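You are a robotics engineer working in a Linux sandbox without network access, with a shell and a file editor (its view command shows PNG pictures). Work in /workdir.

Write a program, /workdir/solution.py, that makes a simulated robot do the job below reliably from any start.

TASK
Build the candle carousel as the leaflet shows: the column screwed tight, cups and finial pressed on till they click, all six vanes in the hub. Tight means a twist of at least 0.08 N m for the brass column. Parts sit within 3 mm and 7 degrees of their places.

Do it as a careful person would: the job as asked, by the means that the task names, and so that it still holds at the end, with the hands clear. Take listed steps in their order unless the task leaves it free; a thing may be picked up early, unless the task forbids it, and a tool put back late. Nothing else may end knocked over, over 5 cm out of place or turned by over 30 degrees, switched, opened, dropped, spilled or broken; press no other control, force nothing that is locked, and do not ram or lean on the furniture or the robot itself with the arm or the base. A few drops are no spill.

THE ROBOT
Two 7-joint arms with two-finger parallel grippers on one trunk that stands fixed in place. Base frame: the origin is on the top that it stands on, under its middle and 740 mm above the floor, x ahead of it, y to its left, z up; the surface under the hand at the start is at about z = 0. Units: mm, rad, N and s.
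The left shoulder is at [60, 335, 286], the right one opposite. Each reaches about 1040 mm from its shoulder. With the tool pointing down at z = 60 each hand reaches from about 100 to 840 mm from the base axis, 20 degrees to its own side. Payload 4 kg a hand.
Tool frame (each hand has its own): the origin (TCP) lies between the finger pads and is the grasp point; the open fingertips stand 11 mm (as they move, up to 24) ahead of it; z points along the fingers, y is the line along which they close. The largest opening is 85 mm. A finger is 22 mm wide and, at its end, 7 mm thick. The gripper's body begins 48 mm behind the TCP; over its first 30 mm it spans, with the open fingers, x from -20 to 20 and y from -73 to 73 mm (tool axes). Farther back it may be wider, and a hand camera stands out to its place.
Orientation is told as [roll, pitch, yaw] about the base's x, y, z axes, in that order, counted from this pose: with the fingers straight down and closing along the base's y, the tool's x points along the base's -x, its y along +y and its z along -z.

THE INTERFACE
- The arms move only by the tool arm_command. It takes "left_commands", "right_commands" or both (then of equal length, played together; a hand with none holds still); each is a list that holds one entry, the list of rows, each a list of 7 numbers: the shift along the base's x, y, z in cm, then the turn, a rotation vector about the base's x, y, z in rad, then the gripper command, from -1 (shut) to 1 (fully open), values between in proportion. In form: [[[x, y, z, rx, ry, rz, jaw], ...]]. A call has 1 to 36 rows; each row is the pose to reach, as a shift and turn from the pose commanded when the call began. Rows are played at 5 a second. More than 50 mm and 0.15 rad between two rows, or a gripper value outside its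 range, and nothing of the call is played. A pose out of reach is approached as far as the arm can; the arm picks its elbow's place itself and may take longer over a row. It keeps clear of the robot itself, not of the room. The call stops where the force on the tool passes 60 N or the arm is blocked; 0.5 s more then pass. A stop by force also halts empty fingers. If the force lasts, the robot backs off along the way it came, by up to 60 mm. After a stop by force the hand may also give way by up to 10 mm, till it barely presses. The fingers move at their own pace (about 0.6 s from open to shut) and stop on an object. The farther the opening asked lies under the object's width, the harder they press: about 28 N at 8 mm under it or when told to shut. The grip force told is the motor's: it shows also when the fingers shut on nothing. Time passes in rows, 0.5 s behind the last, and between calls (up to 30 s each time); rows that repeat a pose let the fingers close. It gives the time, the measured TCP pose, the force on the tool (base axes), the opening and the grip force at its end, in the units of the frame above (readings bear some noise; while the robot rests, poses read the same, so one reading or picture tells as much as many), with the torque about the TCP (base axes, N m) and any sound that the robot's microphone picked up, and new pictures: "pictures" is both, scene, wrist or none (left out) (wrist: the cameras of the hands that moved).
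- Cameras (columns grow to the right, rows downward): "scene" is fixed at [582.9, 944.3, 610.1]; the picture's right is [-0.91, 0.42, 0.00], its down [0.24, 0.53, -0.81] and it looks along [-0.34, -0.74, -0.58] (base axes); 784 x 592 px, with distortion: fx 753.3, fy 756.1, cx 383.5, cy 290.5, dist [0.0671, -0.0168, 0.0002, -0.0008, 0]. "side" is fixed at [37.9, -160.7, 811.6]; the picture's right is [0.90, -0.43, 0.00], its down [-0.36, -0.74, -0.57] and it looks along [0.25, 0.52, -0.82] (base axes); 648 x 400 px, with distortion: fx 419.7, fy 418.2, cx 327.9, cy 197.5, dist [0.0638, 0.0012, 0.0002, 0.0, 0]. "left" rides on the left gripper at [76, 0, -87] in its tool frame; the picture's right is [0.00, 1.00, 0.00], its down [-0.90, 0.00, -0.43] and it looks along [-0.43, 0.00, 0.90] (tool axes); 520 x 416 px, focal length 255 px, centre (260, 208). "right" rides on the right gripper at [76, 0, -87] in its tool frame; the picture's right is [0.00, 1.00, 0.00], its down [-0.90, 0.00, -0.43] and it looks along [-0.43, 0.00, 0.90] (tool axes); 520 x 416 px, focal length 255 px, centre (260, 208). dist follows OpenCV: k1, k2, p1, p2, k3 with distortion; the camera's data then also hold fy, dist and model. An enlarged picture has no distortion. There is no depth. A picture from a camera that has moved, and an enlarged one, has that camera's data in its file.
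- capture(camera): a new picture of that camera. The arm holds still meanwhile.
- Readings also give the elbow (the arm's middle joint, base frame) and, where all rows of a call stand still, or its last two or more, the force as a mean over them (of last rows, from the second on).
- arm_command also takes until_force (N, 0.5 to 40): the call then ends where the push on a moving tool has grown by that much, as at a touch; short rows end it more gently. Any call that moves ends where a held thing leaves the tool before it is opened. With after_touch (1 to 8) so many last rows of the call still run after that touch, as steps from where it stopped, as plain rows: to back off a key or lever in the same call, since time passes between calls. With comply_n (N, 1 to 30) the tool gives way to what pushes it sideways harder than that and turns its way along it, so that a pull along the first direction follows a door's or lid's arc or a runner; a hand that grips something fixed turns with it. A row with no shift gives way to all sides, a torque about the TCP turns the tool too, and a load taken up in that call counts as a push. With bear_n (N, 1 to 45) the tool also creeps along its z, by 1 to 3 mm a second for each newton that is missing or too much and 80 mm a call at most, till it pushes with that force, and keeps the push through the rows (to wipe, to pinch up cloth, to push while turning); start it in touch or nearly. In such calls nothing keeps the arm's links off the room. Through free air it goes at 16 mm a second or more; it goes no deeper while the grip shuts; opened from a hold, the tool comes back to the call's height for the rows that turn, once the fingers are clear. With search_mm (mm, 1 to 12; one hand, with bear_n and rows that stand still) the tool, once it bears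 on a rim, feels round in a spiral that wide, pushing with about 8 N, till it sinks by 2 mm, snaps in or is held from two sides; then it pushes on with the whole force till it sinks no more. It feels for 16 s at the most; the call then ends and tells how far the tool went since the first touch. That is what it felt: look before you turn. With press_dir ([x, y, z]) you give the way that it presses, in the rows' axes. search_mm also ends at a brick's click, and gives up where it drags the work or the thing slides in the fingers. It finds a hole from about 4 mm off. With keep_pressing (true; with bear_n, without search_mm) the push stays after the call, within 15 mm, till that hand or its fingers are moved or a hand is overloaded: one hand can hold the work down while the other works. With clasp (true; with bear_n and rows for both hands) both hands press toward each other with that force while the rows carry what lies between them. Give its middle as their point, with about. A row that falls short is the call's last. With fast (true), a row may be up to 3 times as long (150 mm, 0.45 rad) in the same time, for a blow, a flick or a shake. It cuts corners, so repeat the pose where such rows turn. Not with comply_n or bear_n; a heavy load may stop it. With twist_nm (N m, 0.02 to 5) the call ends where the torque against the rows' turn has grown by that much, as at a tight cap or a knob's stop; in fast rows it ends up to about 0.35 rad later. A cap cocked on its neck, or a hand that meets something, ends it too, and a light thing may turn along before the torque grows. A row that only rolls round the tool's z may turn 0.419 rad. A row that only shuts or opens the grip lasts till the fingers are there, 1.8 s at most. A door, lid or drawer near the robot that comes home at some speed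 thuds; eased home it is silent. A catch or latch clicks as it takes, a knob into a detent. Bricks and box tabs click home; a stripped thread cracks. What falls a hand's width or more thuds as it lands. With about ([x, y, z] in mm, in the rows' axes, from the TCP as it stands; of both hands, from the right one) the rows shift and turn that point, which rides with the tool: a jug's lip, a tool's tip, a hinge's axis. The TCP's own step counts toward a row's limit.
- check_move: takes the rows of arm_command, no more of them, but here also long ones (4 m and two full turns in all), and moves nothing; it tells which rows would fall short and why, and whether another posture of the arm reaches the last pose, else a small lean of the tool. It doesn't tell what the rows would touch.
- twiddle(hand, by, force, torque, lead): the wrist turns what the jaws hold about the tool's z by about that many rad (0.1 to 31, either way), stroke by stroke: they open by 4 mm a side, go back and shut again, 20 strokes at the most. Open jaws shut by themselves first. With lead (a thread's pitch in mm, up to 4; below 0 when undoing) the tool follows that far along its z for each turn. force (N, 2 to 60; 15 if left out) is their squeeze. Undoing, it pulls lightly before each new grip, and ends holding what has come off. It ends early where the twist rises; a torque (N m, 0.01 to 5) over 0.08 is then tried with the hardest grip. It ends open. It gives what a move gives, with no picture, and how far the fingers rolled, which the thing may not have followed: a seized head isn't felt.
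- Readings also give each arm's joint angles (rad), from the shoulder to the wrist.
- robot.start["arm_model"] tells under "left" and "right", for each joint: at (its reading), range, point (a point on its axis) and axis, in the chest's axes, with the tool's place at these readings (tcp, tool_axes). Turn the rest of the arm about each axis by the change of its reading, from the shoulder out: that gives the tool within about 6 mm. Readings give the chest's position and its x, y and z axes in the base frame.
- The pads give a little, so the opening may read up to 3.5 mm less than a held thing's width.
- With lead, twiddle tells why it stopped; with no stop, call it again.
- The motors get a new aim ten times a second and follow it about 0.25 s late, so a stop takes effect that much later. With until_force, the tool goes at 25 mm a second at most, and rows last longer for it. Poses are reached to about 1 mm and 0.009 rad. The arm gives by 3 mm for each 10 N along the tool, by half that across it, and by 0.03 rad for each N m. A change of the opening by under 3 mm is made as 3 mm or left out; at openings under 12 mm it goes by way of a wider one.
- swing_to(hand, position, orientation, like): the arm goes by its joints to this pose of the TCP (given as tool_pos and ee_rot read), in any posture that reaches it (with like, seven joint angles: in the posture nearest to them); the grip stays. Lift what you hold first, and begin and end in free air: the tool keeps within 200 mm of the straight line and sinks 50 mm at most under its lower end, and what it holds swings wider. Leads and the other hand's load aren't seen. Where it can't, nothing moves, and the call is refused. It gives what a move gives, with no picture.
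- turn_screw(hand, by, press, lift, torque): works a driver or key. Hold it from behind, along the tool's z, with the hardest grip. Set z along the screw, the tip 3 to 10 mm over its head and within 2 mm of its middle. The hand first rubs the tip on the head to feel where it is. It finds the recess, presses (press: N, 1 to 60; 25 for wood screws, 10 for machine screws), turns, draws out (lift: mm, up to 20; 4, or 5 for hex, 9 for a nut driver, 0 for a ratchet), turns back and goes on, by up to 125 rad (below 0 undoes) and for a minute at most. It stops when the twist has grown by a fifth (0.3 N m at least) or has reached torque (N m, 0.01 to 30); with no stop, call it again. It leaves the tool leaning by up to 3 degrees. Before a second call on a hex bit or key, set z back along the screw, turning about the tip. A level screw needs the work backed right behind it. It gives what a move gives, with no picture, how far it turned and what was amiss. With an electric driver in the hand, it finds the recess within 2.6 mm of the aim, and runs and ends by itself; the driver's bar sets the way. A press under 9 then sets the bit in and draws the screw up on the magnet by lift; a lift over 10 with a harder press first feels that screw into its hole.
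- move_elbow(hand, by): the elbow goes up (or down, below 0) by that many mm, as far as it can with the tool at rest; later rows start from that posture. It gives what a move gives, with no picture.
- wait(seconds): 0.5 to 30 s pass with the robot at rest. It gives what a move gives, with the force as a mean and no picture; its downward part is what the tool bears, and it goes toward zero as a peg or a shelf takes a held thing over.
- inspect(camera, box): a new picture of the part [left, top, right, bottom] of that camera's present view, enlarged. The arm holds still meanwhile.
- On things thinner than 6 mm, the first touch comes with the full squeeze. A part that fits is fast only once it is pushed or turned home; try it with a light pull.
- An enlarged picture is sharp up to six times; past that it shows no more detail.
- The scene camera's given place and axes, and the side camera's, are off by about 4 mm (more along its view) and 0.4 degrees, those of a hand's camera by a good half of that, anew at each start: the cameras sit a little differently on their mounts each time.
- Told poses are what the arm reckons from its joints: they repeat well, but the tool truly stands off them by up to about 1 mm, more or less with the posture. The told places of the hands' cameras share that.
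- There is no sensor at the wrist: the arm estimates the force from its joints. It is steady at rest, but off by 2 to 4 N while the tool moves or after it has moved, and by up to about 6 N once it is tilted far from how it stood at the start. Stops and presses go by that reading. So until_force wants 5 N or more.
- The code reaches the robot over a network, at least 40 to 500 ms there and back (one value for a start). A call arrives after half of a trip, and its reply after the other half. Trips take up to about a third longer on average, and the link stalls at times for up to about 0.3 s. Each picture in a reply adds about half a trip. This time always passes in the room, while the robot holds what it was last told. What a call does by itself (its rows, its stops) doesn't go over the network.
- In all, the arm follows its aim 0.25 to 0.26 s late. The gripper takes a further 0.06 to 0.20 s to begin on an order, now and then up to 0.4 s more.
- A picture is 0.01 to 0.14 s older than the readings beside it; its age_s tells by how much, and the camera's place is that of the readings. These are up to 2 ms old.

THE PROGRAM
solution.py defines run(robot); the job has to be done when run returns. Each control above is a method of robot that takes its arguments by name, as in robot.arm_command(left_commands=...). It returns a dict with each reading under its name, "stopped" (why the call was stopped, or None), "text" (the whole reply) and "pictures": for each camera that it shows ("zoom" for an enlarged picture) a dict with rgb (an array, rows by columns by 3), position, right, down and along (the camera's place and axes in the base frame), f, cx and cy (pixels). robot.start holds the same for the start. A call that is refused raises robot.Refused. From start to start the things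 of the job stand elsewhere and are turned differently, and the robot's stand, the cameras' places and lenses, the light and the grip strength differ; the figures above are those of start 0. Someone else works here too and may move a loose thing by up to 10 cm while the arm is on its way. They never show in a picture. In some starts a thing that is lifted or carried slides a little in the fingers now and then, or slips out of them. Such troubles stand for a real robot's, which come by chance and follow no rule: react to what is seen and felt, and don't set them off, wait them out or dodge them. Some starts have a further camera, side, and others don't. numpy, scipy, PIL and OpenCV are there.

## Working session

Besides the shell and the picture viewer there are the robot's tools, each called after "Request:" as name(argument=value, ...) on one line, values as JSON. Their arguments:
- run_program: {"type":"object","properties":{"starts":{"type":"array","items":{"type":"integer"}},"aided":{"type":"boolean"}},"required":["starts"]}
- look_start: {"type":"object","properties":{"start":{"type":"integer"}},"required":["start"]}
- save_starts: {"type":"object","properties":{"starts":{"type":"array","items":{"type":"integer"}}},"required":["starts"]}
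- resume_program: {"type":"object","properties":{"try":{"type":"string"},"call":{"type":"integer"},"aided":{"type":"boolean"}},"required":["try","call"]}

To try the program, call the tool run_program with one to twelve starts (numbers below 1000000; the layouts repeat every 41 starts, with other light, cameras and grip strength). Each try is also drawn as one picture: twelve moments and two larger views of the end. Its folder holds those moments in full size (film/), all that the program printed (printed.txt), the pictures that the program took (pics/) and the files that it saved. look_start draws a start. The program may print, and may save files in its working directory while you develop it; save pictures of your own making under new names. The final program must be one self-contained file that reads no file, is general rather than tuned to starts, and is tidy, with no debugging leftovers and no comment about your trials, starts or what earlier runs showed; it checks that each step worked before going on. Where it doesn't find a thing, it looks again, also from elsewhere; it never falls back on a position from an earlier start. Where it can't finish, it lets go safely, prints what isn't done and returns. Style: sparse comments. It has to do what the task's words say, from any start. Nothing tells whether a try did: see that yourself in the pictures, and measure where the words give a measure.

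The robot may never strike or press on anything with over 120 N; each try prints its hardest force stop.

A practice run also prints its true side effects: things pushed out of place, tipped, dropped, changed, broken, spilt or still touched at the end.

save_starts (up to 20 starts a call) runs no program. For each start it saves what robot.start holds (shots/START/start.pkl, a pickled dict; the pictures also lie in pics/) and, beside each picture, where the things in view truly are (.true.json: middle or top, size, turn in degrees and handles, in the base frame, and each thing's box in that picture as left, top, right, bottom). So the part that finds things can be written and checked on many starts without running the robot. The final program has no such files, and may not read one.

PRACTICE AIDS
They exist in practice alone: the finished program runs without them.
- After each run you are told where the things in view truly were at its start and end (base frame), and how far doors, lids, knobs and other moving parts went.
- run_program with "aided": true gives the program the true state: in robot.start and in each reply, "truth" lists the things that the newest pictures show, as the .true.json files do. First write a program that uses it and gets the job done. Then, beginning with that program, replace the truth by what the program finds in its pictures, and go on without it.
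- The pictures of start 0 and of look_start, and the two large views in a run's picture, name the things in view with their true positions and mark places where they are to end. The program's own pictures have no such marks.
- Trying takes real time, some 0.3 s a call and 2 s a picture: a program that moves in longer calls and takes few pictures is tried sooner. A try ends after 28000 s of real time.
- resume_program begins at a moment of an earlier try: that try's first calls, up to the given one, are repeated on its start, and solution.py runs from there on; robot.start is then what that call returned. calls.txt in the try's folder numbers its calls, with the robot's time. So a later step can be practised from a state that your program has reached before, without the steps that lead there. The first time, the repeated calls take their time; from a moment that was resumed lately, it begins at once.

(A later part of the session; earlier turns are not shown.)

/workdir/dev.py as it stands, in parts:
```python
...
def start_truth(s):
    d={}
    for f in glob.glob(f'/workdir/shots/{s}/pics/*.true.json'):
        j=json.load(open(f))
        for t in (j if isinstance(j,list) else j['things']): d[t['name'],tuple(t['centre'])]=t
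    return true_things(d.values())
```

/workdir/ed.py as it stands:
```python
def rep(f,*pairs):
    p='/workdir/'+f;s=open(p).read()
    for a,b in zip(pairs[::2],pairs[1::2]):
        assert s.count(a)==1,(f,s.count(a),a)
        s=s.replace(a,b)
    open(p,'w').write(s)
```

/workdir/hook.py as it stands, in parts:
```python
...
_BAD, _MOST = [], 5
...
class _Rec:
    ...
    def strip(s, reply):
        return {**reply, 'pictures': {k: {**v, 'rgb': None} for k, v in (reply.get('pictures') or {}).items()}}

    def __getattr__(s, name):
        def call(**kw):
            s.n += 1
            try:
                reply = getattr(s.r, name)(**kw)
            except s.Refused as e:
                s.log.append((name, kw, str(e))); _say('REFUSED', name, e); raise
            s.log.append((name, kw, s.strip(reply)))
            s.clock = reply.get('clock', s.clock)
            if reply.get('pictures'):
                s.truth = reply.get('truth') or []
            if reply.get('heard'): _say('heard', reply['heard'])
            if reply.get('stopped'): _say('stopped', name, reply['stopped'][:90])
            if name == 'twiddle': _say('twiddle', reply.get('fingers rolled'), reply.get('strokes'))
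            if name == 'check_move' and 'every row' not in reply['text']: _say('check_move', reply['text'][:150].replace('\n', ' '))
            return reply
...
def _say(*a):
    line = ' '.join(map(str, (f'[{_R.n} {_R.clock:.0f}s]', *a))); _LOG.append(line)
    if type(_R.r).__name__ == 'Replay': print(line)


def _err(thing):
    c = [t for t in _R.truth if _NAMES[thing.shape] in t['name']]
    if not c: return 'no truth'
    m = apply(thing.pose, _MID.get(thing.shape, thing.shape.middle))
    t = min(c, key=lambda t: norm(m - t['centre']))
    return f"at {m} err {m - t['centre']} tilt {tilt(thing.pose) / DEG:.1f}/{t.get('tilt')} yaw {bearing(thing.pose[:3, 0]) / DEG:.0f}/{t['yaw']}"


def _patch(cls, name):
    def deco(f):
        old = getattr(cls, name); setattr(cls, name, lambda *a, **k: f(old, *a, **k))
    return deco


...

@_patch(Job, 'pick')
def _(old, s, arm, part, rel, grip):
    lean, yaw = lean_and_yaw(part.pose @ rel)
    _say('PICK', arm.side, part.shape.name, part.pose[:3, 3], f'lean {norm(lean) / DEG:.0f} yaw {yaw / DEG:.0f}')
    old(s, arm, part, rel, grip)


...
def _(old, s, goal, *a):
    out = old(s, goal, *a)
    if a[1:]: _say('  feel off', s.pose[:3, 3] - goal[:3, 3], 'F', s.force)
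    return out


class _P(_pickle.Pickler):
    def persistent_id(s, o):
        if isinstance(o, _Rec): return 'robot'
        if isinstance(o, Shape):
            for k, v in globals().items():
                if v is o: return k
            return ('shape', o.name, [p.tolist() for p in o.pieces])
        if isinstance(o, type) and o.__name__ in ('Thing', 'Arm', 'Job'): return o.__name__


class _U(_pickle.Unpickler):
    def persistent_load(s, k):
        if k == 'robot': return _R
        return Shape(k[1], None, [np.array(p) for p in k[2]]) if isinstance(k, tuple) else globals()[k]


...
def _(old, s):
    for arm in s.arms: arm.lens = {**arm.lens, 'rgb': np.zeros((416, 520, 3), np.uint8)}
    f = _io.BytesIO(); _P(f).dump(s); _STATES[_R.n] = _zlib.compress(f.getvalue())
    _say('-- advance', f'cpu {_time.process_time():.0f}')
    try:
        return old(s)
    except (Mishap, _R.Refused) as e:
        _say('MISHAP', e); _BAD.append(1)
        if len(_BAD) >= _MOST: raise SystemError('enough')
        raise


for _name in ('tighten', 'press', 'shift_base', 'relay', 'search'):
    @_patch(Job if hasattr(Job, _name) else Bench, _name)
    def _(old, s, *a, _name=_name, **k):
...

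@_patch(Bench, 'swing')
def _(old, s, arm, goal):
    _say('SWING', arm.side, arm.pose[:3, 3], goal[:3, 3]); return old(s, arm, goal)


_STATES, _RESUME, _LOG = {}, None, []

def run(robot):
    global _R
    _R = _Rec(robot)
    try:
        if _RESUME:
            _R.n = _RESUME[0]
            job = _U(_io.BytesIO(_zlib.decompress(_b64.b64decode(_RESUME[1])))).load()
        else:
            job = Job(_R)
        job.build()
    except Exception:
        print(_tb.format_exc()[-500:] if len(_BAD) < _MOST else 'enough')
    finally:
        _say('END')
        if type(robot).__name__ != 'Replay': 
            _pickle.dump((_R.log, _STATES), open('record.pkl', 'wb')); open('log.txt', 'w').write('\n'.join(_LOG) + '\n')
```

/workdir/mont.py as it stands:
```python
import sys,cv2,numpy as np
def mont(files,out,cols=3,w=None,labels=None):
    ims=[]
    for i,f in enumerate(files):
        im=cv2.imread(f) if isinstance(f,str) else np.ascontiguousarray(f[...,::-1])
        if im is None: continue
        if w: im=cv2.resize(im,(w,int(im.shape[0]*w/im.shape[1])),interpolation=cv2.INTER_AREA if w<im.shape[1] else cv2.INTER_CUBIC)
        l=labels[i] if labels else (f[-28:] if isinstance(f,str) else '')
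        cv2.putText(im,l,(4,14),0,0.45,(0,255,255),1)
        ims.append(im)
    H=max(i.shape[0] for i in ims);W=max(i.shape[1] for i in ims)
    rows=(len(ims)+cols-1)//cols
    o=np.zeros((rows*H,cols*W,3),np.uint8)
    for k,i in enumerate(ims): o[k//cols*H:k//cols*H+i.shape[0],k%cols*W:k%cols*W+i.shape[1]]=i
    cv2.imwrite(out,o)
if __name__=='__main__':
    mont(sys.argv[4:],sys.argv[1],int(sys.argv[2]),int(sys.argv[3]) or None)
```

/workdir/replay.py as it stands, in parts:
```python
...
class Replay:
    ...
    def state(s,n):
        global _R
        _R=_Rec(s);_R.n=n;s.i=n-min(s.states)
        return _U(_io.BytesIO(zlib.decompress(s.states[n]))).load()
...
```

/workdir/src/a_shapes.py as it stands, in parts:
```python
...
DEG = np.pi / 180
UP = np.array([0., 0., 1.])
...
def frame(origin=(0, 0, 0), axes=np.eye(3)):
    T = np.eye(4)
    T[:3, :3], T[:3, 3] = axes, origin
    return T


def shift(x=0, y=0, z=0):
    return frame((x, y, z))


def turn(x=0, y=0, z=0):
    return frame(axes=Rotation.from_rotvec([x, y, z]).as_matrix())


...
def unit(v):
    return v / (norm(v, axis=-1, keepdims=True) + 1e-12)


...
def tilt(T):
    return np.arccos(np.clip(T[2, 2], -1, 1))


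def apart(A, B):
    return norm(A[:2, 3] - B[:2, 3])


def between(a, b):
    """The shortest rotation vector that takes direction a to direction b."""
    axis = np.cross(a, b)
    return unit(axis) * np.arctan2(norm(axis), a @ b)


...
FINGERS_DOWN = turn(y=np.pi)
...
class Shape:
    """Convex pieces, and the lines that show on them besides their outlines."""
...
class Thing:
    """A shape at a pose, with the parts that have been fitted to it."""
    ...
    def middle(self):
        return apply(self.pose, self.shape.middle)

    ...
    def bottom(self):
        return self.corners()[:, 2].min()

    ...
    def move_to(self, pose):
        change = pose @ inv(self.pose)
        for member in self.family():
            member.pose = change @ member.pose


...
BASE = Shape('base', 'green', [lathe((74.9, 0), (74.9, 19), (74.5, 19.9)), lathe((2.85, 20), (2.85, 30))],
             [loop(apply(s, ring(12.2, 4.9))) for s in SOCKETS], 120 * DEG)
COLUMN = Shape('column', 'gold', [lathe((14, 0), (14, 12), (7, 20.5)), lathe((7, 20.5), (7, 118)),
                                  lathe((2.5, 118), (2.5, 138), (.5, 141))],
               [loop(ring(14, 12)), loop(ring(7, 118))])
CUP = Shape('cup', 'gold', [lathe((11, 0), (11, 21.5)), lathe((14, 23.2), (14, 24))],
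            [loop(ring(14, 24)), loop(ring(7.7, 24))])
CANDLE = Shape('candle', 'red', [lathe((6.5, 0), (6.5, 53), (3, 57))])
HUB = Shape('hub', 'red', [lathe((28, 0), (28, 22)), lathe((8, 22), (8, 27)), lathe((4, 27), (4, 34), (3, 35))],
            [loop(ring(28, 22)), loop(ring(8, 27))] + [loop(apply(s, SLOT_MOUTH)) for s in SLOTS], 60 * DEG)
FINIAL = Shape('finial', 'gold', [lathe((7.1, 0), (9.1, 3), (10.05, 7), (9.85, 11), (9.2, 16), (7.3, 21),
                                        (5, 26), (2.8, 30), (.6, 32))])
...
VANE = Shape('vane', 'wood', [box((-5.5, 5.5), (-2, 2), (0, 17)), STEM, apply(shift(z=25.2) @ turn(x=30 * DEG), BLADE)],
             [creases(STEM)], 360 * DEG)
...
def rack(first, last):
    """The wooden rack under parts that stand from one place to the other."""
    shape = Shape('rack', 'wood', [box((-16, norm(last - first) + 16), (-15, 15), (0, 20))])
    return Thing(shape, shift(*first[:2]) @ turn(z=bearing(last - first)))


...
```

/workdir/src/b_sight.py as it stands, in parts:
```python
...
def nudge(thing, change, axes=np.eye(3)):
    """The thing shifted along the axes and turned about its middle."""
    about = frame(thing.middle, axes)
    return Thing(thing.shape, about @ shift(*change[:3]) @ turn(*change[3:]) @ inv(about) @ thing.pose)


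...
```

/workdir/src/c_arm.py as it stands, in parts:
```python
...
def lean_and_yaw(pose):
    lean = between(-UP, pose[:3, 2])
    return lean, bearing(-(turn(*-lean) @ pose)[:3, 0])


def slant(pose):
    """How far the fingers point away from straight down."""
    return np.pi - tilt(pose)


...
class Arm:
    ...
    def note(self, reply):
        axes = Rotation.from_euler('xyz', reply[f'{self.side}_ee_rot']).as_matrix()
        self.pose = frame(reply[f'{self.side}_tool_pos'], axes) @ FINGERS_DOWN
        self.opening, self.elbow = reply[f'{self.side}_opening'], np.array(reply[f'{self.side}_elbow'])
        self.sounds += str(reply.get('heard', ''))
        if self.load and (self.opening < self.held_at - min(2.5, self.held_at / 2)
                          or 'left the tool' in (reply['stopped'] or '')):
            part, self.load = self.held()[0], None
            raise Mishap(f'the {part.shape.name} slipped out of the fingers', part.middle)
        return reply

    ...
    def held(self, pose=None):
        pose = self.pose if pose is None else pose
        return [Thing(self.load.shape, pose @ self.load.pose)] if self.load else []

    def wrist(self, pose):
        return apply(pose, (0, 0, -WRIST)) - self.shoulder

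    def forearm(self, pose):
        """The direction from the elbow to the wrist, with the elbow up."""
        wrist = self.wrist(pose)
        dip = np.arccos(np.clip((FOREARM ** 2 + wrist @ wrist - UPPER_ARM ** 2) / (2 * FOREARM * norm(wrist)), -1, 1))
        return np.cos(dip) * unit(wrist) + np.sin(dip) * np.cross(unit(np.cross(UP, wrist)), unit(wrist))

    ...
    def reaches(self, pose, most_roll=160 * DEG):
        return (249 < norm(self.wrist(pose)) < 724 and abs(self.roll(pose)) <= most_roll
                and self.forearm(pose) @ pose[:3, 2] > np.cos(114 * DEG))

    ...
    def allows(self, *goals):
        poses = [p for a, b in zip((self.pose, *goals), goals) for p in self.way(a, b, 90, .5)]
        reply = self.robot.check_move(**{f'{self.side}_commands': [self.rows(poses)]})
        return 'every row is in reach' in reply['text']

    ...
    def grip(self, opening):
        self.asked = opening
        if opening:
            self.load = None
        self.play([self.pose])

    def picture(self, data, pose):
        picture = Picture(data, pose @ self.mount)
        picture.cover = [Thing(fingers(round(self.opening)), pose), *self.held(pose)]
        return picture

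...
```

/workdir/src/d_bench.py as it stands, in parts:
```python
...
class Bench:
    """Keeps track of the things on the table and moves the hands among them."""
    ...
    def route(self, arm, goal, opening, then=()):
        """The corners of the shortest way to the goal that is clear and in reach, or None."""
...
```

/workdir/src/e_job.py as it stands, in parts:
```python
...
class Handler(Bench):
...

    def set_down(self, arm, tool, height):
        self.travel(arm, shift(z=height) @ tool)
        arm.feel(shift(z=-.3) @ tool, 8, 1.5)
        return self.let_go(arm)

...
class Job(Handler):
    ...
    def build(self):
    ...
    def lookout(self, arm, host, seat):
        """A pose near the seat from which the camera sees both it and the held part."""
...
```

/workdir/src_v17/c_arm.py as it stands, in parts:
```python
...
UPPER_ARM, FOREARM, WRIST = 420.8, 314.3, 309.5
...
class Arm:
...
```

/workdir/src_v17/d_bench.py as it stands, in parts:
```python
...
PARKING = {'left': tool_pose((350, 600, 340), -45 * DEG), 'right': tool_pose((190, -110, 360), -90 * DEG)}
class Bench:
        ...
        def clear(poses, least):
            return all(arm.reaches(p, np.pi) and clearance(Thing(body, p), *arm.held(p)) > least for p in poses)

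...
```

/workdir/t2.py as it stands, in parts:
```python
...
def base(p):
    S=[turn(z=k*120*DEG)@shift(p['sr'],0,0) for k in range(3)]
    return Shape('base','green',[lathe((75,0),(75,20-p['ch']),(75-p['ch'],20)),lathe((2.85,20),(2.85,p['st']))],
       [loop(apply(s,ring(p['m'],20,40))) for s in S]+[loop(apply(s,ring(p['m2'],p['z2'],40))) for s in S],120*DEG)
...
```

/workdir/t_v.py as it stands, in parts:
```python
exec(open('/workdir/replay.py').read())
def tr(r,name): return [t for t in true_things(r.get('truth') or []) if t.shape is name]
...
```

```bash
cd /workdir; cat > e5.py <<'EOF'
from ed import rep
rep('hook.py',
"""@_patch(Job, 'pick')
def _(old, s, arm, part, rel, grip):
    lean, yaw = lean_and_yaw(part.pose @ rel)
    _say('PICK', arm.side, part.shape.name, part.pose[:3, 3], f'lean {norm(lean) / DEG:.0f} yaw {yaw / DEG:.0f}')
    old(s, arm, part, rel, grip)
""","""@_patch(Handler, 'pick')
def _(old, s, arm, part, rel, grip, *a):
    lean, yaw = lean_and_yaw(part.pose @ rel)
    _say('PICK', arm.side, part.shape.name, part.pose[:3, 3], f'tilt {tilt(part.pose) / DEG:.0f} lean {norm(lean) / DEG:.0f} yaw {yaw / DEG:.0f}')
    old(s, arm, part, rel, grip, *a)
    if a: _say('  got', arm.opening)


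@_patch(Handler, 'set_down')
def _(old, s, arm, tool, *a):
    t = arm.held(tool)[0]
    _say('PUT', t.shape.name, t.middle, f'tilt {tilt(t.pose) / DEG:.0f} drop {t.bottom():.1f} lean {slant(tool) / DEG:.0f}')
    return old(s, arm, tool, *a)


_free_fit, _FITS = free_fit, []


def free_fit(pair, shape, middle, known):
    t, q = _free_fit(pair, shape, middle, known)
    _say('  STRAY', shape.name, f'{q:.2f}', f'bottom {t.bottom():.1f} up', t.pose[2, :3], _err(t))
    _FITS.append((_R.n, [(p.rgb.astype(np.uint8), p.eye, p.axes, p.focal, p.centre, p.cover) for p in pair], shape, middle, known, _R.truth))
    return t, q


@_patch(Job, 'insert')
def _(old, s, arm, host, seat):
    name = arm.load.shape.name
    if _DROPS.get(name) and _RND.random() < _DROPS[name][0]:
        _DROPS[name].pop(0)
        way = [p for c in [s.route(arm, s.lookout(arm, host, seat), arm.opening)] for a, b in zip([arm.pose] + c, c) for p in arm.way(a, b, 25)]
        k = _RND.integers(1, len(way) + 1); rows = arm.rows(way[:36]); k = min(k, len(rows))
        rows = rows[:k + 2] + [rows[:k + 2][-1]] * 2; rows = [r[:6] + [min(1, (arm.opening + 10) / 42.5 - 1) if i >= k - 1 else -1] for i, r in enumerate(rows)][:36]
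        _say('DROP', name, 'at', way[k - 1][:3, 3])
        r = _R.arm_command(**{arm.side + '_commands': [rows]}); r['stopped'] = 'left the tool'; arm.asked = arm.opening + 10
        arm.note(r)
    old(s, arm, host, seat)
""",
"if a[1:]: _say('  feel off', s.pose[:3, 3] - goal[:3, 3], 'F', s.force)","if a[1:]: _say('  feel off', s.pose[:3, 3] - goal[:3, 3])",
"return ('shape', o.name, [p.tolist() for p in o.pieces])","return ('shape', o.name, o.colour, [p.tolist() for p in o.pieces])",
"Shape(k[1], None, [np.array(p) for p in k[2]])","Shape(k[1], k[2] if k[3:] else None, [np.array(p) for p in k[-1]])",
"""('tighten', 'press', 'shift_base', 'relay', 'search'):
    @_patch(Job if hasattr(Job, _name) else Bench, _name)""","""('tighten', 'press', 'shift_base', 'relay', 'put_aside', 'look_over'):
    @_patch(Job, _name)""",
"""@_patch(Bench, 'swing')
def _(old, s, arm, goal):
    _say('SWING', arm.side, arm.pose[:3, 3], goal[:3, 3]); return old(s, arm, goal)
""","""@_patch(Bench, 'view')
def _(old, s, arm, goal):
    _say('  view', arm.side, goal[:3, 3]); return old(s, arm, goal)


@_patch(Bench, 'park')
def _(old, s, arm, afresh=False):
    if afresh: _say('NO ROUTE', arm.side, arm.pose[:3, 3])
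    return old(s, arm, afresh)
""",
"if name == 'twiddle':","if name in ('swing_to', 'move_elbow'): _say('  ' + name, kw['hand'], reply[kw['hand'] + '_elbow'])\n            if name == 'twiddle':",
"_STATES, _RESUME, _LOG = {}, None, []","_STATES, _RESUME, _LOG, _DROPS, _RND, _SCENARIO = {}, None, [], {}, np.random.default_rng(), None",
"        job.build()\n","        (_SCENARIO or Job.build)(job)\n",
"_pickle.dump((_R.log, _STATES), open('record.pkl', 'wb'));","_P(open('fits.pkl', 'wb')).dump(_FITS); _pickle.dump((_R.log, _STATES), open('record.pkl', 'wb'));",
"_say('MISHAP', e); _BAD.append(1)","_say('MISHAP', e); _BAD.extend([1] * ('slipped' not in str(e)))")
EOF
python e5.py
cat > fake.py <<'EOF'
"""kinematic stand-in for the robot, perception by truth: tests planning only"""
exec(open('/workdir/replay.py').read())
_OLD=Replay('017_start0');_s=_OLD.state(404);LEAF=_s.leaflet
def rests(shape):
    D={VANE:[(-.193,.981,0),(-.193,-.981,0),(0,-.731,.682),(0,-.17,.986),(.25,.6,-.76)],CUP:[(0,0,-1),(0,0,1),(.992,0,-.128)],
       HUB:[(0,0,-1),(1,0,0),(.46,0,.887)],FINIAL:[(0,0,-1),(.992,0,.128)],COLUMN:[(0,0,-1),(.998,0,.066)],CANDLE:[(0,0,-1),(1,0,0)],BASE:[(0,0,-1)]}[shape]
    return [unit(np.array(d,float)) for d in D]
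def lay(shape,down,xy,yaw):
    t=Thing(shape,turn(z=yaw)@turn(*between(down+1e-6,-UP)));t.pose=shift(*np.array(xy)-t.middle[:2],-t.bottom())@t.pose;return t
def fall(t):
    d=-t.pose[2,:3];R=rests(t.shape)
    if t.shape is not VANE: R=[np.r_[unit(d[:2]+1e-6)*r[0],r[2]] for r in R]
    r=max(R,key=lambda r:r@d)
    if t.shape is VANE and -32<np.degrees(np.arctan2(d[1],-d[2]))<40: r=R[-1]
    if t.shape is HUB and d[2]<-.45: r=R[0]
    t=nudge(t,[0,0,0,*between(t.pose[:3,:3]@r,-UP)]);return nudge(t,[0,0,-t.bottom(),0,0,0])
class Fake:
    class Refused(Exception): pass
    def __init__(s,n):
        s.start=pickle.load(open(f'/workdir/shots/{n}/start.pkl','rb'));s.world=start_truth(n);s.calls=0
        s.st={k:v for k,v in s.start.items() if k!='pictures'};s.st.update(pictures={},stopped=None,heard='snap',text='');s.width=0
    def poses(s,side,rows):
        a=getattr(s.job,side);return a,[shift(*np.array(r[:3])*10+a.pose[:3,3])@turn(*r[3:6])@frame(axes=a.pose[:3,:3]) for r in rows]
    def put(s,a,p):
        s.st[a.side+'_tool_pos']=p[:3,3].tolist();s.st[a.side+'_ee_rot']=Rotation.from_matrix((p@FINGERS_DOWN)[:3,:3]).as_euler('xyz').tolist()
        s.st[a.side+'_elbow']=(a.shoulder+a.wrist(p)-FOREARM*a.forearm(p)).tolist()
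    def arm_command(s,**k):
        side='left' if 'left_commands' in k else 'right';rows=k[side+'_commands'][0];assert 0<len(rows)<=36
        R=np.array([[0]*7]+rows);assert norm(np.diff(R[:,:3],axis=0),axis=1).max()<5.01
        assert max((Rotation.from_rotvec(R[1:,3:6])*Rotation.from_rotvec(R[:-1,3:6]).inv()).magnitude())<.1501
        a,P=s.poses(side,rows);s.put(a,P[-1]);op=(rows[-1][6]+1)*42.5;s.st[side+'_opening']=op or s.width;s.st['clock']+=len(rows)/5+.7
        return dict(s.st)
    def check_move(s,**k):
        side='left' if 'left_commands' in k else 'right';rows=k[side+'_commands'][0];assert len(rows)<=36,len(rows);a,P=s.poses(side,rows)
        return {'text':'every row is in reach' if all(a.reaches(p,175*DEG) for p in P) else 'short'}
    def swing_to(s,hand,position,orientation): s.put(getattr(s.job,hand),PARKING[hand]);return dict(s.st)
    def move_elbow(s,**k): return dict(s.st)
    def twiddle(s,**k): return {**s.st,'stopped':'twist'}
def _take_in(s,arm,pic,shapes):
    w=_R.r.world
    for t in list(w):
        if t.shape in shapes:
            w.remove(t)
            if t.shape is BASE: s.base.move_to(t.pose);t=s.base
            if t.shape in RACKED and t.pose[2,3]>2 and tilt(t.pose)<.1:
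                s.racks+=[rack(o.pose[:3,3],t.pose[:3,3]) for o in s.loose if o.shape is t.shape and apart(o.pose,t.pose)<70]
            s.loose.append(t)
Bench.take_in=_take_in;Bench.find_strays=lambda *a:0;Bench.confirm=lambda *a,**k:True;Job.measure_load=lambda *a:0;Arm.calibrate=lambda s:0
Arm.look=lambda s,*a:s.picture(s.lens,s.pose);find_leaflet=lambda *a:LEAF;fill=lambda *a:1
@_patch(Handler,'pick')
def _(old,s,arm,part,rel,grip,*a): _R.r.width=grip.width;old(s,arm,part,rel,grip,*a)
@_patch(Handler,'set_down')
def _(old,s,*a):
    t=old(s,*a);_R.r.width=0
    if t.shape is not BASE: _R.r.world.append(fall(t))
    return t
@_patch(Job,'verify')
def _(old,s,*a): _R.r.width=0;old(s,*a)
def begin(n):
    global _R
    _LOG.clear();F=Fake(n);_R=_Rec(F);F.job=Job(_R);return F,F.job
EOF
cat > t_f.py <<'EOF'
exec(open('/workdir/fake.py').read())
for n in map(int,sys.argv[1:]):
    F,job=begin(n);t=time.time()
    print(n,len(F.world));job.build();print('\n'.join(l for l in _LOG if 'feel' not in l and 'advance' not in l));print(time.time()-t)
EOF
python t_f.py 0
```

```text
0 16
the carousel is built
[1 1s] heard snap
[2 2s] heard snap
[3 6s] heard snap
[4 8s] heard snap
[4 8s]   view left [290. 450. 360.]
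[6 10s] heard snap
[6 10s]   view left [375. 535. 360.]
[8 12s] heard snap
[8 12s]   view right [170. 110. 280.]
[10 13s] heard snap
[12 15s] heard snap
[14 18s] heard snap
[16 18s] PICK left column [440. 301.   0.] tilt 0 lean 0 yaw 175
[18 19s] heard snap
[19 23s] heard snap
[20 24s] heard snap
[21 29s] heard snap
[22 30s] heard snap
[23 31s] heard snap
[24 32s] heard snap
[26 35s] heard snap
[27 36s] heard snap
[28 38s] heard snap
[29 39s] heard snap
[30 41s] heard snap
[31 42s] heard snap
[32 44s] heard snap
[32 44s] TIGHTEN column
[34 49s] heard snap
[36 50s] heard snap
[37 56s] heard snap
[38 58s] heard snap
[39 61s] heard snap
[40 63s] heard snap
[42 64s] heard snap
[43 69s] heard snap
[44 70s] heard snap
[45 75s] heard snap
[46 76s] heard snap
[47 76s] heard snap
[47 76s] stopped twiddle twist
[47 76s] twiddle None None
[48 77s] heard snap
[49 78s] heard snap
[51 83s] heard snap
[52 85s] heard snap
[52 85s] SHIFT_BASE
[54 85s] PICK right base [274. 264.   0.] tilt 0 lean 0 yaw -132
[56 86s] heard snap
[57 87s] heard snap
[58 93s] heard snap
[59 94s] heard snap
[60 98s] heard snap
[61 99s] heard snap
[62 100s] heard snap
[63 101s] heard snap
[63 101s] PUT base [320. 256.  15.] tilt 0 drop -0.0 lean 0
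[65 104s] heard snap
[66 105s] heard snap
[67 106s] heard snap
[68 108s] heard snap
[70 108s] PICK right cup [409. 347.   0.] tilt 0 lean 10 yaw 24
[72 109s] heard snap
[73 110s] heard snap
[74 114s] heard snap
[75 116s] heard snap
[76 118s] heard snap
[77 119s] heard snap
[78 120s] heard snap
[79 122s] heard snap
[81 127s] heard snap
[82 129s] heard snap
[83 132s] heard snap
[84 133s] heard snap
[85 135s] heard snap
[86 136s] heard snap
[87 137s] heard snap
[87 137s] PRESS cup
[89 139s] heard snap
[90 140s] heard snap
[91 145s] heard snap
[92 148s] heard snap
[93 149s] heard snap
[94 150s] heard snap
[95 152s] heard snap
[97 155s] heard snap
[99 155s] PICK left cup [401. 434.   0.] tilt 0 lean 10 yaw -162
[101 156s] heard snap
[102 160s] heard snap
[103 161s] heard snap
[104 164s] heard snap
[105 165s] heard snap
[106 166s] heard snap
[107 167s] heard snap
[109 170s] heard snap
[110 171s] heard snap
[111 174s] heard snap
[112 175s] heard snap
[113 177s] heard snap
[114 178s] heard snap
[115 179s] heard snap
[115 179s] PRESS cup
[117 180s] heard snap
[118 181s] heard snap
[119 187s] heard snap
[120 188s] heard snap
[121 190s] heard snap
[122 191s] heard snap
[124 191s] PICK left cup [461. 448.   0.] tilt 0 lean 10 yaw -162
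[126 193s] heard snap
[127 194s] heard snap
[128 198s] heard snap
[129 199s] heard snap
[130 202s] heard snap
[131 203s] heard snap
[132 204s] heard snap
[133 205s] heard snap
[135 208s] heard snap
[136 209s] heard snap
[137 213s] heard snap
[138 214s] heard snap
[139 216s] heard snap
[140 216s] heard snap
[141 218s] heard snap
[141 218s] PRESS cup
[143 219s] heard snap
[144 220s] heard snap
[145 225s] heard snap
[146 227s] heard snap
[147 228s] heard snap
[148 230s] heard snap
[150 230s] PICK left candle [523. 389.   5.] tilt 0 lean 0 yaw -175
[152 231s] heard snap
[153 232s] heard snap
[154 234s] heard snap
[155 235s] heard snap
[156 239s] heard snap
[157 240s] heard snap
[158 241s] heard snap
[159 242s] heard snap
[161 248s] heard snap
[162 249s] heard snap
[163 251s] heard snap
[164 253s] heard snap
[165 256s] heard snap
[166 257s] heard snap
[167 258s] heard snap
[169 258s] PICK left candle [555. 421.   5.] tilt 0 lean 0 yaw -165
[171 260s] heard snap
[172 261s] heard snap
[173 264s] heard snap
[174 265s] heard snap
[175 268s] heard snap
[176 269s] heard snap
[177 270s] heard snap
[178 272s] heard snap
[180 277s] heard snap
[181 278s] heard snap
[182 280s] heard snap
[183 281s] heard snap
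[184 285s] heard snap
[185 286s] heard snap
[186 287s] heard snap
[188 287s] PICK left candle [587. 453.   5.] tilt 0 lean 0 yaw -165
[190 288s] heard snap
[191 293s] heard snap
[192 294s] heard snap
[193 297s] heard snap
[194 298s] heard snap
[195 299s] heard snap
[196 300s] heard snap
[198 304s] heard snap
[199 305s] heard snap
[200 308s] heard snap
[201 309s] heard snap
[202 313s] heard snap
[203 314s] heard snap
[204 315s] heard snap
[206 315s] PICK left hub [255. 508.   0.] tilt 0 lean 0 yaw -148
[208 316s] heard snap
[209 319s] heard snap
[210 320s] heard snap
[211 324s] heard snap
[212 325s] heard snap
[213 326s] heard snap
[214 327s] heard snap
[216 331s] heard snap
[217 332s] heard snap
[218 334s] heard snap
[219 335s] heard snap
[220 339s] heard snap
[221 340s] heard snap
[222 342s] heard snap
[224 342s] PICK left finial [352. 463.   0.] tilt 0 lean 0 yaw -151
[226 343s] heard snap
[227 344s] heard snap
[228 347s] heard snap
[229 348s] heard snap
[230 351s] heard snap
[231 352s] heard snap
[232 353s] heard snap
[233 354s] heard snap
[235 358s] heard snap
[236 360s] heard snap
[237 362s] heard snap
[238 363s] heard snap
[239 365s] heard snap
[240 366s] heard snap
[241 368s] heard snap
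[241 368s] PRESS finial
[243 369s] heard snap
[244 370s] heard snap
[245 371s] heard snap
[246 373s] heard snap
[247 374s] heard snap
[249 379s] heard snap
[251 379s] PICK right vane [ 63.8 241.2   7.9] tilt 2 lean 22 yaw -45
[253 380s] heard snap
[254 383s] heard snap
[255 384s] heard snap
[256 387s] heard snap
[257 388s] heard snap
[258 389s] heard snap
[259 391s] heard snap
[261 396s] heard snap
[262 398s] heard snap
[263 400s] heard snap
[264 401s] heard snap
[265 405s] heard snap
[266 406s] heard snap
[267 407s] heard snap
[269 407s] PICK right vane [ 24.8 202.2   7.9] tilt 2 lean 2 yaw 135
[271 408s] heard snap
[272 409s] heard snap
[273 413s] heard snap
[274 414s] heard snap
[275 417s] heard snap
[276 418s] heard snap
[277 419s] heard snap
[278 420s] heard snap
[280 426s] heard snap
[281 428s] heard snap
[282 430s] heard snap
[283 431s] heard snap
[284 435s] heard snap
[285 436s] heard snap
[286 437s] heard snap
[288 437s] PICK right vane [-14.2 163.2   7.9] tilt 2 lean 2 yaw -45
[290 438s] heard snap
[291 439s] heard snap
[292 444s] heard snap
[293 445s] heard snap
[294 448s] heard snap
[295 449s] heard snap
[296 450s] heard snap
[297 451s] heard snap
[299 458s] heard snap
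[300 459s] heard snap
[301 461s] heard snap
[302 462s] heard snap
[303 466s] heard snap
[304 467s] heard snap
[305 469s] heard snap
[307 469s] PICK right vane [179.8 124.2   7.9] tilt 2 lean 2 yaw 135
[309 470s] heard snap
[310 471s] heard snap
[311 476s] heard snap
[312 478s] heard snap
[313 480s] heard snap
[314 481s] heard snap
[315 482s] heard snap
[316 483s] heard snap
[318 490s] heard snap
[319 492s] heard snap
[320 494s] heard snap
[321 495s] heard snap
[322 499s] heard snap
[323 500s] heard snap
[324 501s] heard snap
[326 501s] PICK right vane [140.8  85.2   7.9] tilt 2 lean 2 yaw -45
[328 502s] heard snap
[329 503s] heard snap
[330 506s] heard snap
[331 507s] heard snap
[332 510s] heard snap
[333 511s] heard snap
[334 512s] heard snap
[335 513s] heard snap
[335 513s] NO ROUTE right [147.2  78.8  71.3]
[337 517s] heard snap
[339 523s] heard snap
[340 525s] heard snap
[341 527s] heard snap
[342 528s] heard snap
[343 532s] heard snap
[344 533s] heard snap
[345 534s] heard snap
[347 534s] PICK right vane [101.8  46.2   7.9] tilt 2 lean 2 yaw -45
[349 536s] heard snap
[350 536s] heard snap
[351 539s] heard snap
[352 540s] heard snap
[353 543s] heard snap
[354 544s] heard snap
[355 545s] heard snap
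[356 546s] heard snap
[358 553s] heard snap
[359 554s] heard snap
[360 557s] heard snap
[361 558s] heard snap
[362 561s] heard snap
[363 562s] heard snap
[364 564s] heard snap
[364 564s] LOOK_OVER
[367 565s] heard snap
[368 566s] heard snap
[369 571s] heard snap
[371 574s] heard snap
13.59934401512146
```

```bash
cd /workdir; ls; wc -l src/*; cat src/a_shapes.py
```

```text
build.py
dev.py
e1.py
e2.py
e3.py
e4.py
e5.py
ed.py
fake.py
geo.py
hook.py
lib0.py
mont.py
pics
replay.py
runs
shots
solution.py
src
src_v17
start0
t1.py
t10.py
t11.py
t2.py
t3.py
t4.py
t5.py
t6.py
t7.py
t8.py
t9.py
t_base.py
t_c.py
t_f.py
t_hand.py
t_shapes.py
t_v.py
tmp
  261 src/a_shapes.py
  328 src/b_sight.py
  190 src/c_arm.py
  265 src/d_bench.py
  503 src/e_job.py
 1547 total
"""Builds the candle carousel: column, cups, candles, hub, finial, vanes.

Every part is a union of convex pieces. The same model serves to find the part by its
colour, to measure it by its edges, and to keep the hands clear of it. Units: mm, rad, N.
"""
from collections import namedtuple
from functools import cached_property, lru_cache
from itertools import chain, islice, product, takewhile

import cv2
import numpy as np
from numpy.linalg import inv, norm
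from scipy.ndimage import map_coordinates
from scipy.spatial import ConvexHull, cKDTree
from scipy.spatial.transform import Rotation

DEG = np.pi / 180
UP = np.array([0., 0., 1.])
FAR = 25
WORKSPACE = np.array([[-150, -150], [800, 800]])


# ---------------------------------------------------------------- poses

def frame(origin=(0, 0, 0), axes=np.eye(3)):
    T = np.eye(4)
    T[:3, :3], T[:3, 3] = axes, origin
    return T


def shift(x=0, y=0, z=0):
    return frame((x, y, z))


def turn(x=0, y=0, z=0):
    return frame(axes=Rotation.from_rotvec([x, y, z]).as_matrix())


def apply(T, points):
    return np.asarray(points, float) @ T[:3, :3].T + T[:3, 3]


def unit(v):
    return v / (norm(v, axis=-1, keepdims=True) + 1e-12)


def wrap(angle, period=2 * np.pi):
    return (angle + period / 2) % period - period / 2


def bearing(v):
    return np.arctan2(v[1], v[0])


def tilt(T):
    return np.arccos(np.clip(T[2, 2], -1, 1))


def apart(A, B):
    return norm(A[:2, 3] - B[:2, 3])


def between(a, b):
    """The shortest rotation vector that takes direction a to direction b."""
    axis = np.cross(a, b)
    return unit(axis) * np.arctan2(norm(axis), a @ b)


def on_table(T):
    return shift(*T[:2, 3]) @ turn(z=bearing(T[:3, 0]))


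def in_workspace(point):
    return (WORKSPACE[0] < point[:2]).all() and (point[:2] < WORKSPACE[1]).all()


FINGERS_DOWN = turn(y=np.pi)


# ---------------------------------------------------------------- shapes

def ring(radius, z, count=None):
    a = np.linspace(0, 2 * np.pi, count or int(11 * np.sqrt(radius)) + 4, endpoint=False)
    return np.c_[radius * np.cos(a), radius * np.sin(a), np.full(len(a), z)]


def lathe(*profile):
    count = len(ring(max(r for r, _ in profile), 0))
    return np.vstack([ring(r, z, count) for r, z in profile])


def box(xs, ys, zs):
    return np.array(list(product(xs, ys, zs)), float)


def loop(points):
    points = np.asarray(points, float)
    return np.stack([points, np.roll(points, -1, 0)], 1)


def creases(corners):
    """The twelve edges of a box."""
    return np.array([corners[[i, i | bit]] for i in range(8) for bit in (1, 2, 4) if not i & bit])


def along(segments, lengths, step):
    """Evenly spaced points on segments, and the segment that each lies on."""
    ends = np.cumsum(lengths)
    s = np.arange(step / 2, ends[-1], step)
    k = np.searchsorted(ends, s)
    t = ((ends[k] - s) / lengths[k])[:, None]
    return segments[k, 0] * t + segments[k, 1] * (1 - t), k


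class Shape:
    """Convex pieces, and the lines that show on them besides their outlines."""

    def __init__(self, name, colour, pieces, lines=(), period=0):
        self.name, self.colour, self.pieces, self.period = name, colour, pieces, period
        self.lines = np.concatenate([np.zeros((0, 2, 3)), *lines])
        self.planes = [np.unique(ConvexHull(p).equations.round(4), axis=0) for p in pieces]
        self.corners = np.vstack(pieces)
        self.low, self.high = self.corners.min(0), self.corners.max(0)
        self.middle = (self.low + self.high) / 2
        self.size = norm(self.corners - self.middle, axis=1).max()

    def gap(self, points):
        """How far the points lie outside; an underestimate near corners."""
        return np.min([(points @ p[:, :3].T + p[:, 3]).max(1) for p in self.planes], 0)

    @lru_cache(None)
    def skin(self):
        step = max(3, self.size / 11)
        grid = box(*[np.linspace(a, b, int((b - a) / step) + 2) for a, b in zip(self.low, self.high)])
        gap = self.gap(grid)
        outline = self.corners[np.unique((self.corners / 3).round(), axis=0, return_index=True)[1]]
        for piece in self.pieces:
            edges = piece[ConvexHull(piece).simplices[:, :2]]
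            outline = np.vstack([outline, along(edges, norm(edges[:, 0] - edges[:, 1], axis=1), step)[0]])
        points = np.vstack([outline, grid[(gap < .1) & (gap > -step)]])
        return points[np.unique((points / step).round(), axis=0, return_index=True)[1]]

    @lru_cache(None)
    def above(self, z):
        return Shape(self.name, self.colour, [np.maximum(p, (-np.inf, -np.inf, z)) for p in self.pieces])

    def hides(self, points, eye):
        hidden = np.zeros(len(points), bool)
        points = points + 1.8 * unit(eye - points)
        for planes in self.planes:
            height = points @ planes[:, :3].T + planes[:, 3] + .3
            rate = (eye - points) @ planes[:, :3].T + 1e-9
            cross = -height / rate
            enter = np.where(rate < 0, cross, 0).max(1)
            leave = np.where(rate > 0, cross, 1).min(1)
            hidden |= np.maximum(enter, 0) < leave
        return hidden


class Thing:
    """A shape at a pose, with the parts that have been fitted to it."""

    def __init__(self, shape, pose):
        self.shape, self.pose, self.fitted = shape, pose, []

    @property
    def middle(self):
        return apply(self.pose, self.shape.middle)

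    def corners(self):
        return apply(self.pose, self.shape.corners)

    def bottom(self):
        return self.corners()[:, 2].min()

    def skin(self):
        return apply(self.pose, self.shape.skin())

    def gap(self, points):
        local = apply(inv(self.pose), points)
        near = local[((local > self.shape.low - FAR) & (local < self.shape.high + FAR)).all(1)]
        return min(self.shape.gap(near).min(), FAR) if len(near) else FAR

    def family(self):
        return [self] + [member for part in self.fitted for member in part.family()]

    def whole(self):
        """The thing and its fitted parts as one shape."""
        parts = [(inv(self.pose) @ member.pose, member.shape) for member in self.family()]
        return Thing(Shape(self.shape.name, self.shape.colour, [apply(T, p) for T, s in parts for p in s.pieces],
                           [apply(T, s.lines) for T, s in parts], self.shape.period), self.pose)

    def move_to(self, pose):
        change = pose @ inv(self.pose)
        for member in self.family():
            member.pose = change @ member.pose


SOCKETS = [turn(z=k * 120 * DEG) @ shift(56.1, 0, 15) for k in range(3)]
SLOTS = [turn(z=k * 60 * DEG) @ shift(19, 0, 5) for k in range(6)]
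SLOT_MOUTH = [(-6.75, -3.2, 17), (6.75, -3.2, 17), (6.75, 3.2, 17), (-6.75, 3.2, 17)]

BASE = Shape('base', 'green', [lathe((74.9, 0), (74.9, 19), (74.5, 19.9)), lathe((2.85, 20), (2.85, 30))],
             [loop(apply(s, ring(12.2, 4.9))) for s in SOCKETS], 120 * DEG)
COLUMN = Shape('column', 'gold', [lathe((14, 0), (14, 12), (7, 20.5)), lathe((7, 20.5), (7, 118)),
                                  lathe((2.5, 118), (2.5, 138), (.5, 141))],
               [loop(ring(14, 12)), loop(ring(7, 118))])
CUP = Shape('cup', 'gold', [lathe((11, 0), (11, 21.5)), lathe((14, 23.2), (14, 24))],
            [loop(ring(14, 24)), loop(ring(7.7, 24))])
CANDLE = Shape('candle', 'red', [lathe((6.5, 0), (6.5, 53), (3, 57))])
HUB = Shape('hub', 'red', [lathe((28, 0), (28, 22)), lathe((8, 22), (8, 27)), lathe((4, 27), (4, 34), (3, 35))],
            [loop(ring(28, 22)), loop(ring(8, 27))] + [loop(apply(s, SLOT_MOUTH)) for s in SLOTS], 60 * DEG)
FINIAL = Shape('finial', 'gold', [lathe((7.1, 0), (9.1, 3), (10.05, 7), (9.85, 11), (9.2, 16), (7.3, 21),
                                        (5, 26), (2.8, 30), (.6, 32))])
STEM = box((-5.5, 36), (-2, 2), (17, 32))
BLADE = np.vstack([ring(r, z, n) + (x, side * y, 0) for r, n, x, y in ((2, 8, 30, 7.55), (12.5, 32, 65.8, 5.1))
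                   for side in (1, -1) for z in (-1, 1)])
VANE = Shape('vane', 'wood', [box((-5.5, 5.5), (-2, 2), (0, 17)), STEM, apply(shift(z=25.2) @ turn(x=30 * DEG), BLADE)],
             [creases(STEM)], 360 * DEG)
PEDESTAL = Shape('pedestal', None, [lathe((52, 0), (52, 340))])
LOWER_ARM = Shape('arm', None, [box((-45, 45), (-45, 45), (0, 300))])


def rack(first, last):
    """The wooden rack under parts that stand from one place to the other."""
    shape = Shape('rack', 'wood', [box((-16, norm(last - first) + 16), (-15, 15), (0, 20))])
    return Thing(shape, shift(*first[:2]) @ turn(z=bearing(last - first)))


def pad_tip(opening):
    """How far the fingertips stand ahead of the TCP."""
    return 24.2 + 57.15 * (np.sqrt(1 - (opening / 114.3 - .103) ** 2) - .9947)


def pad_sides(opening):
    """The light sides of the pads, which face the hand's camera."""
    tip, half = pad_tip(opening), opening / 2
    return Shape('pads', None, [box((10.99, 11), (s * (half + 1.62), s * (half + 6.65)), (tip - 38.2, tip - 4.1))
                                for s in (1, -1)])


@lru_cache(None)
def fingers(opening):
    tip, half = pad_tip(opening), opening / 2
    pieces = [box((-20, 20), (-20, 20), (-75, -48))]
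    for s in (1, -1):
        pad = [box((-11, 11), (s * half, s * (half + 6.7)), (tip - 38, tip))]
        back = [box((-8, 8), (s * (half + 6), s * (half + 13)), (tip - 6.5,)),
                box((-14, 14), (s * (half + 6), s * (half + 21)), (tip - 42,))]
        links = [box((-20, 20), (s * (half + 3), s * (half + 30)), (tip - 47, tip - 42)),
                 box((-20, 20), (s * 5, s * (65 + half / 5)), (-75, -60))]
        pieces += [np.vstack(part) for part in (pad, back, links)]
    return Shape('fingers', None, pieces)


@lru_cache(None)
def hand(opening):
    body = [box((-32, 32), (-50, 50), (-100, -72)), box((-56, 42), (-42, 42), (-150, -85)),
            box((40, 98), (-16, 16), (-120, -83)), box((-50, 80), (-50, 50), (-175, -145)),
            box((-55, 55), (-55, 55), (-330, -175))]
    return Shape('hand', None, fingers(opening).pieces + body)
```

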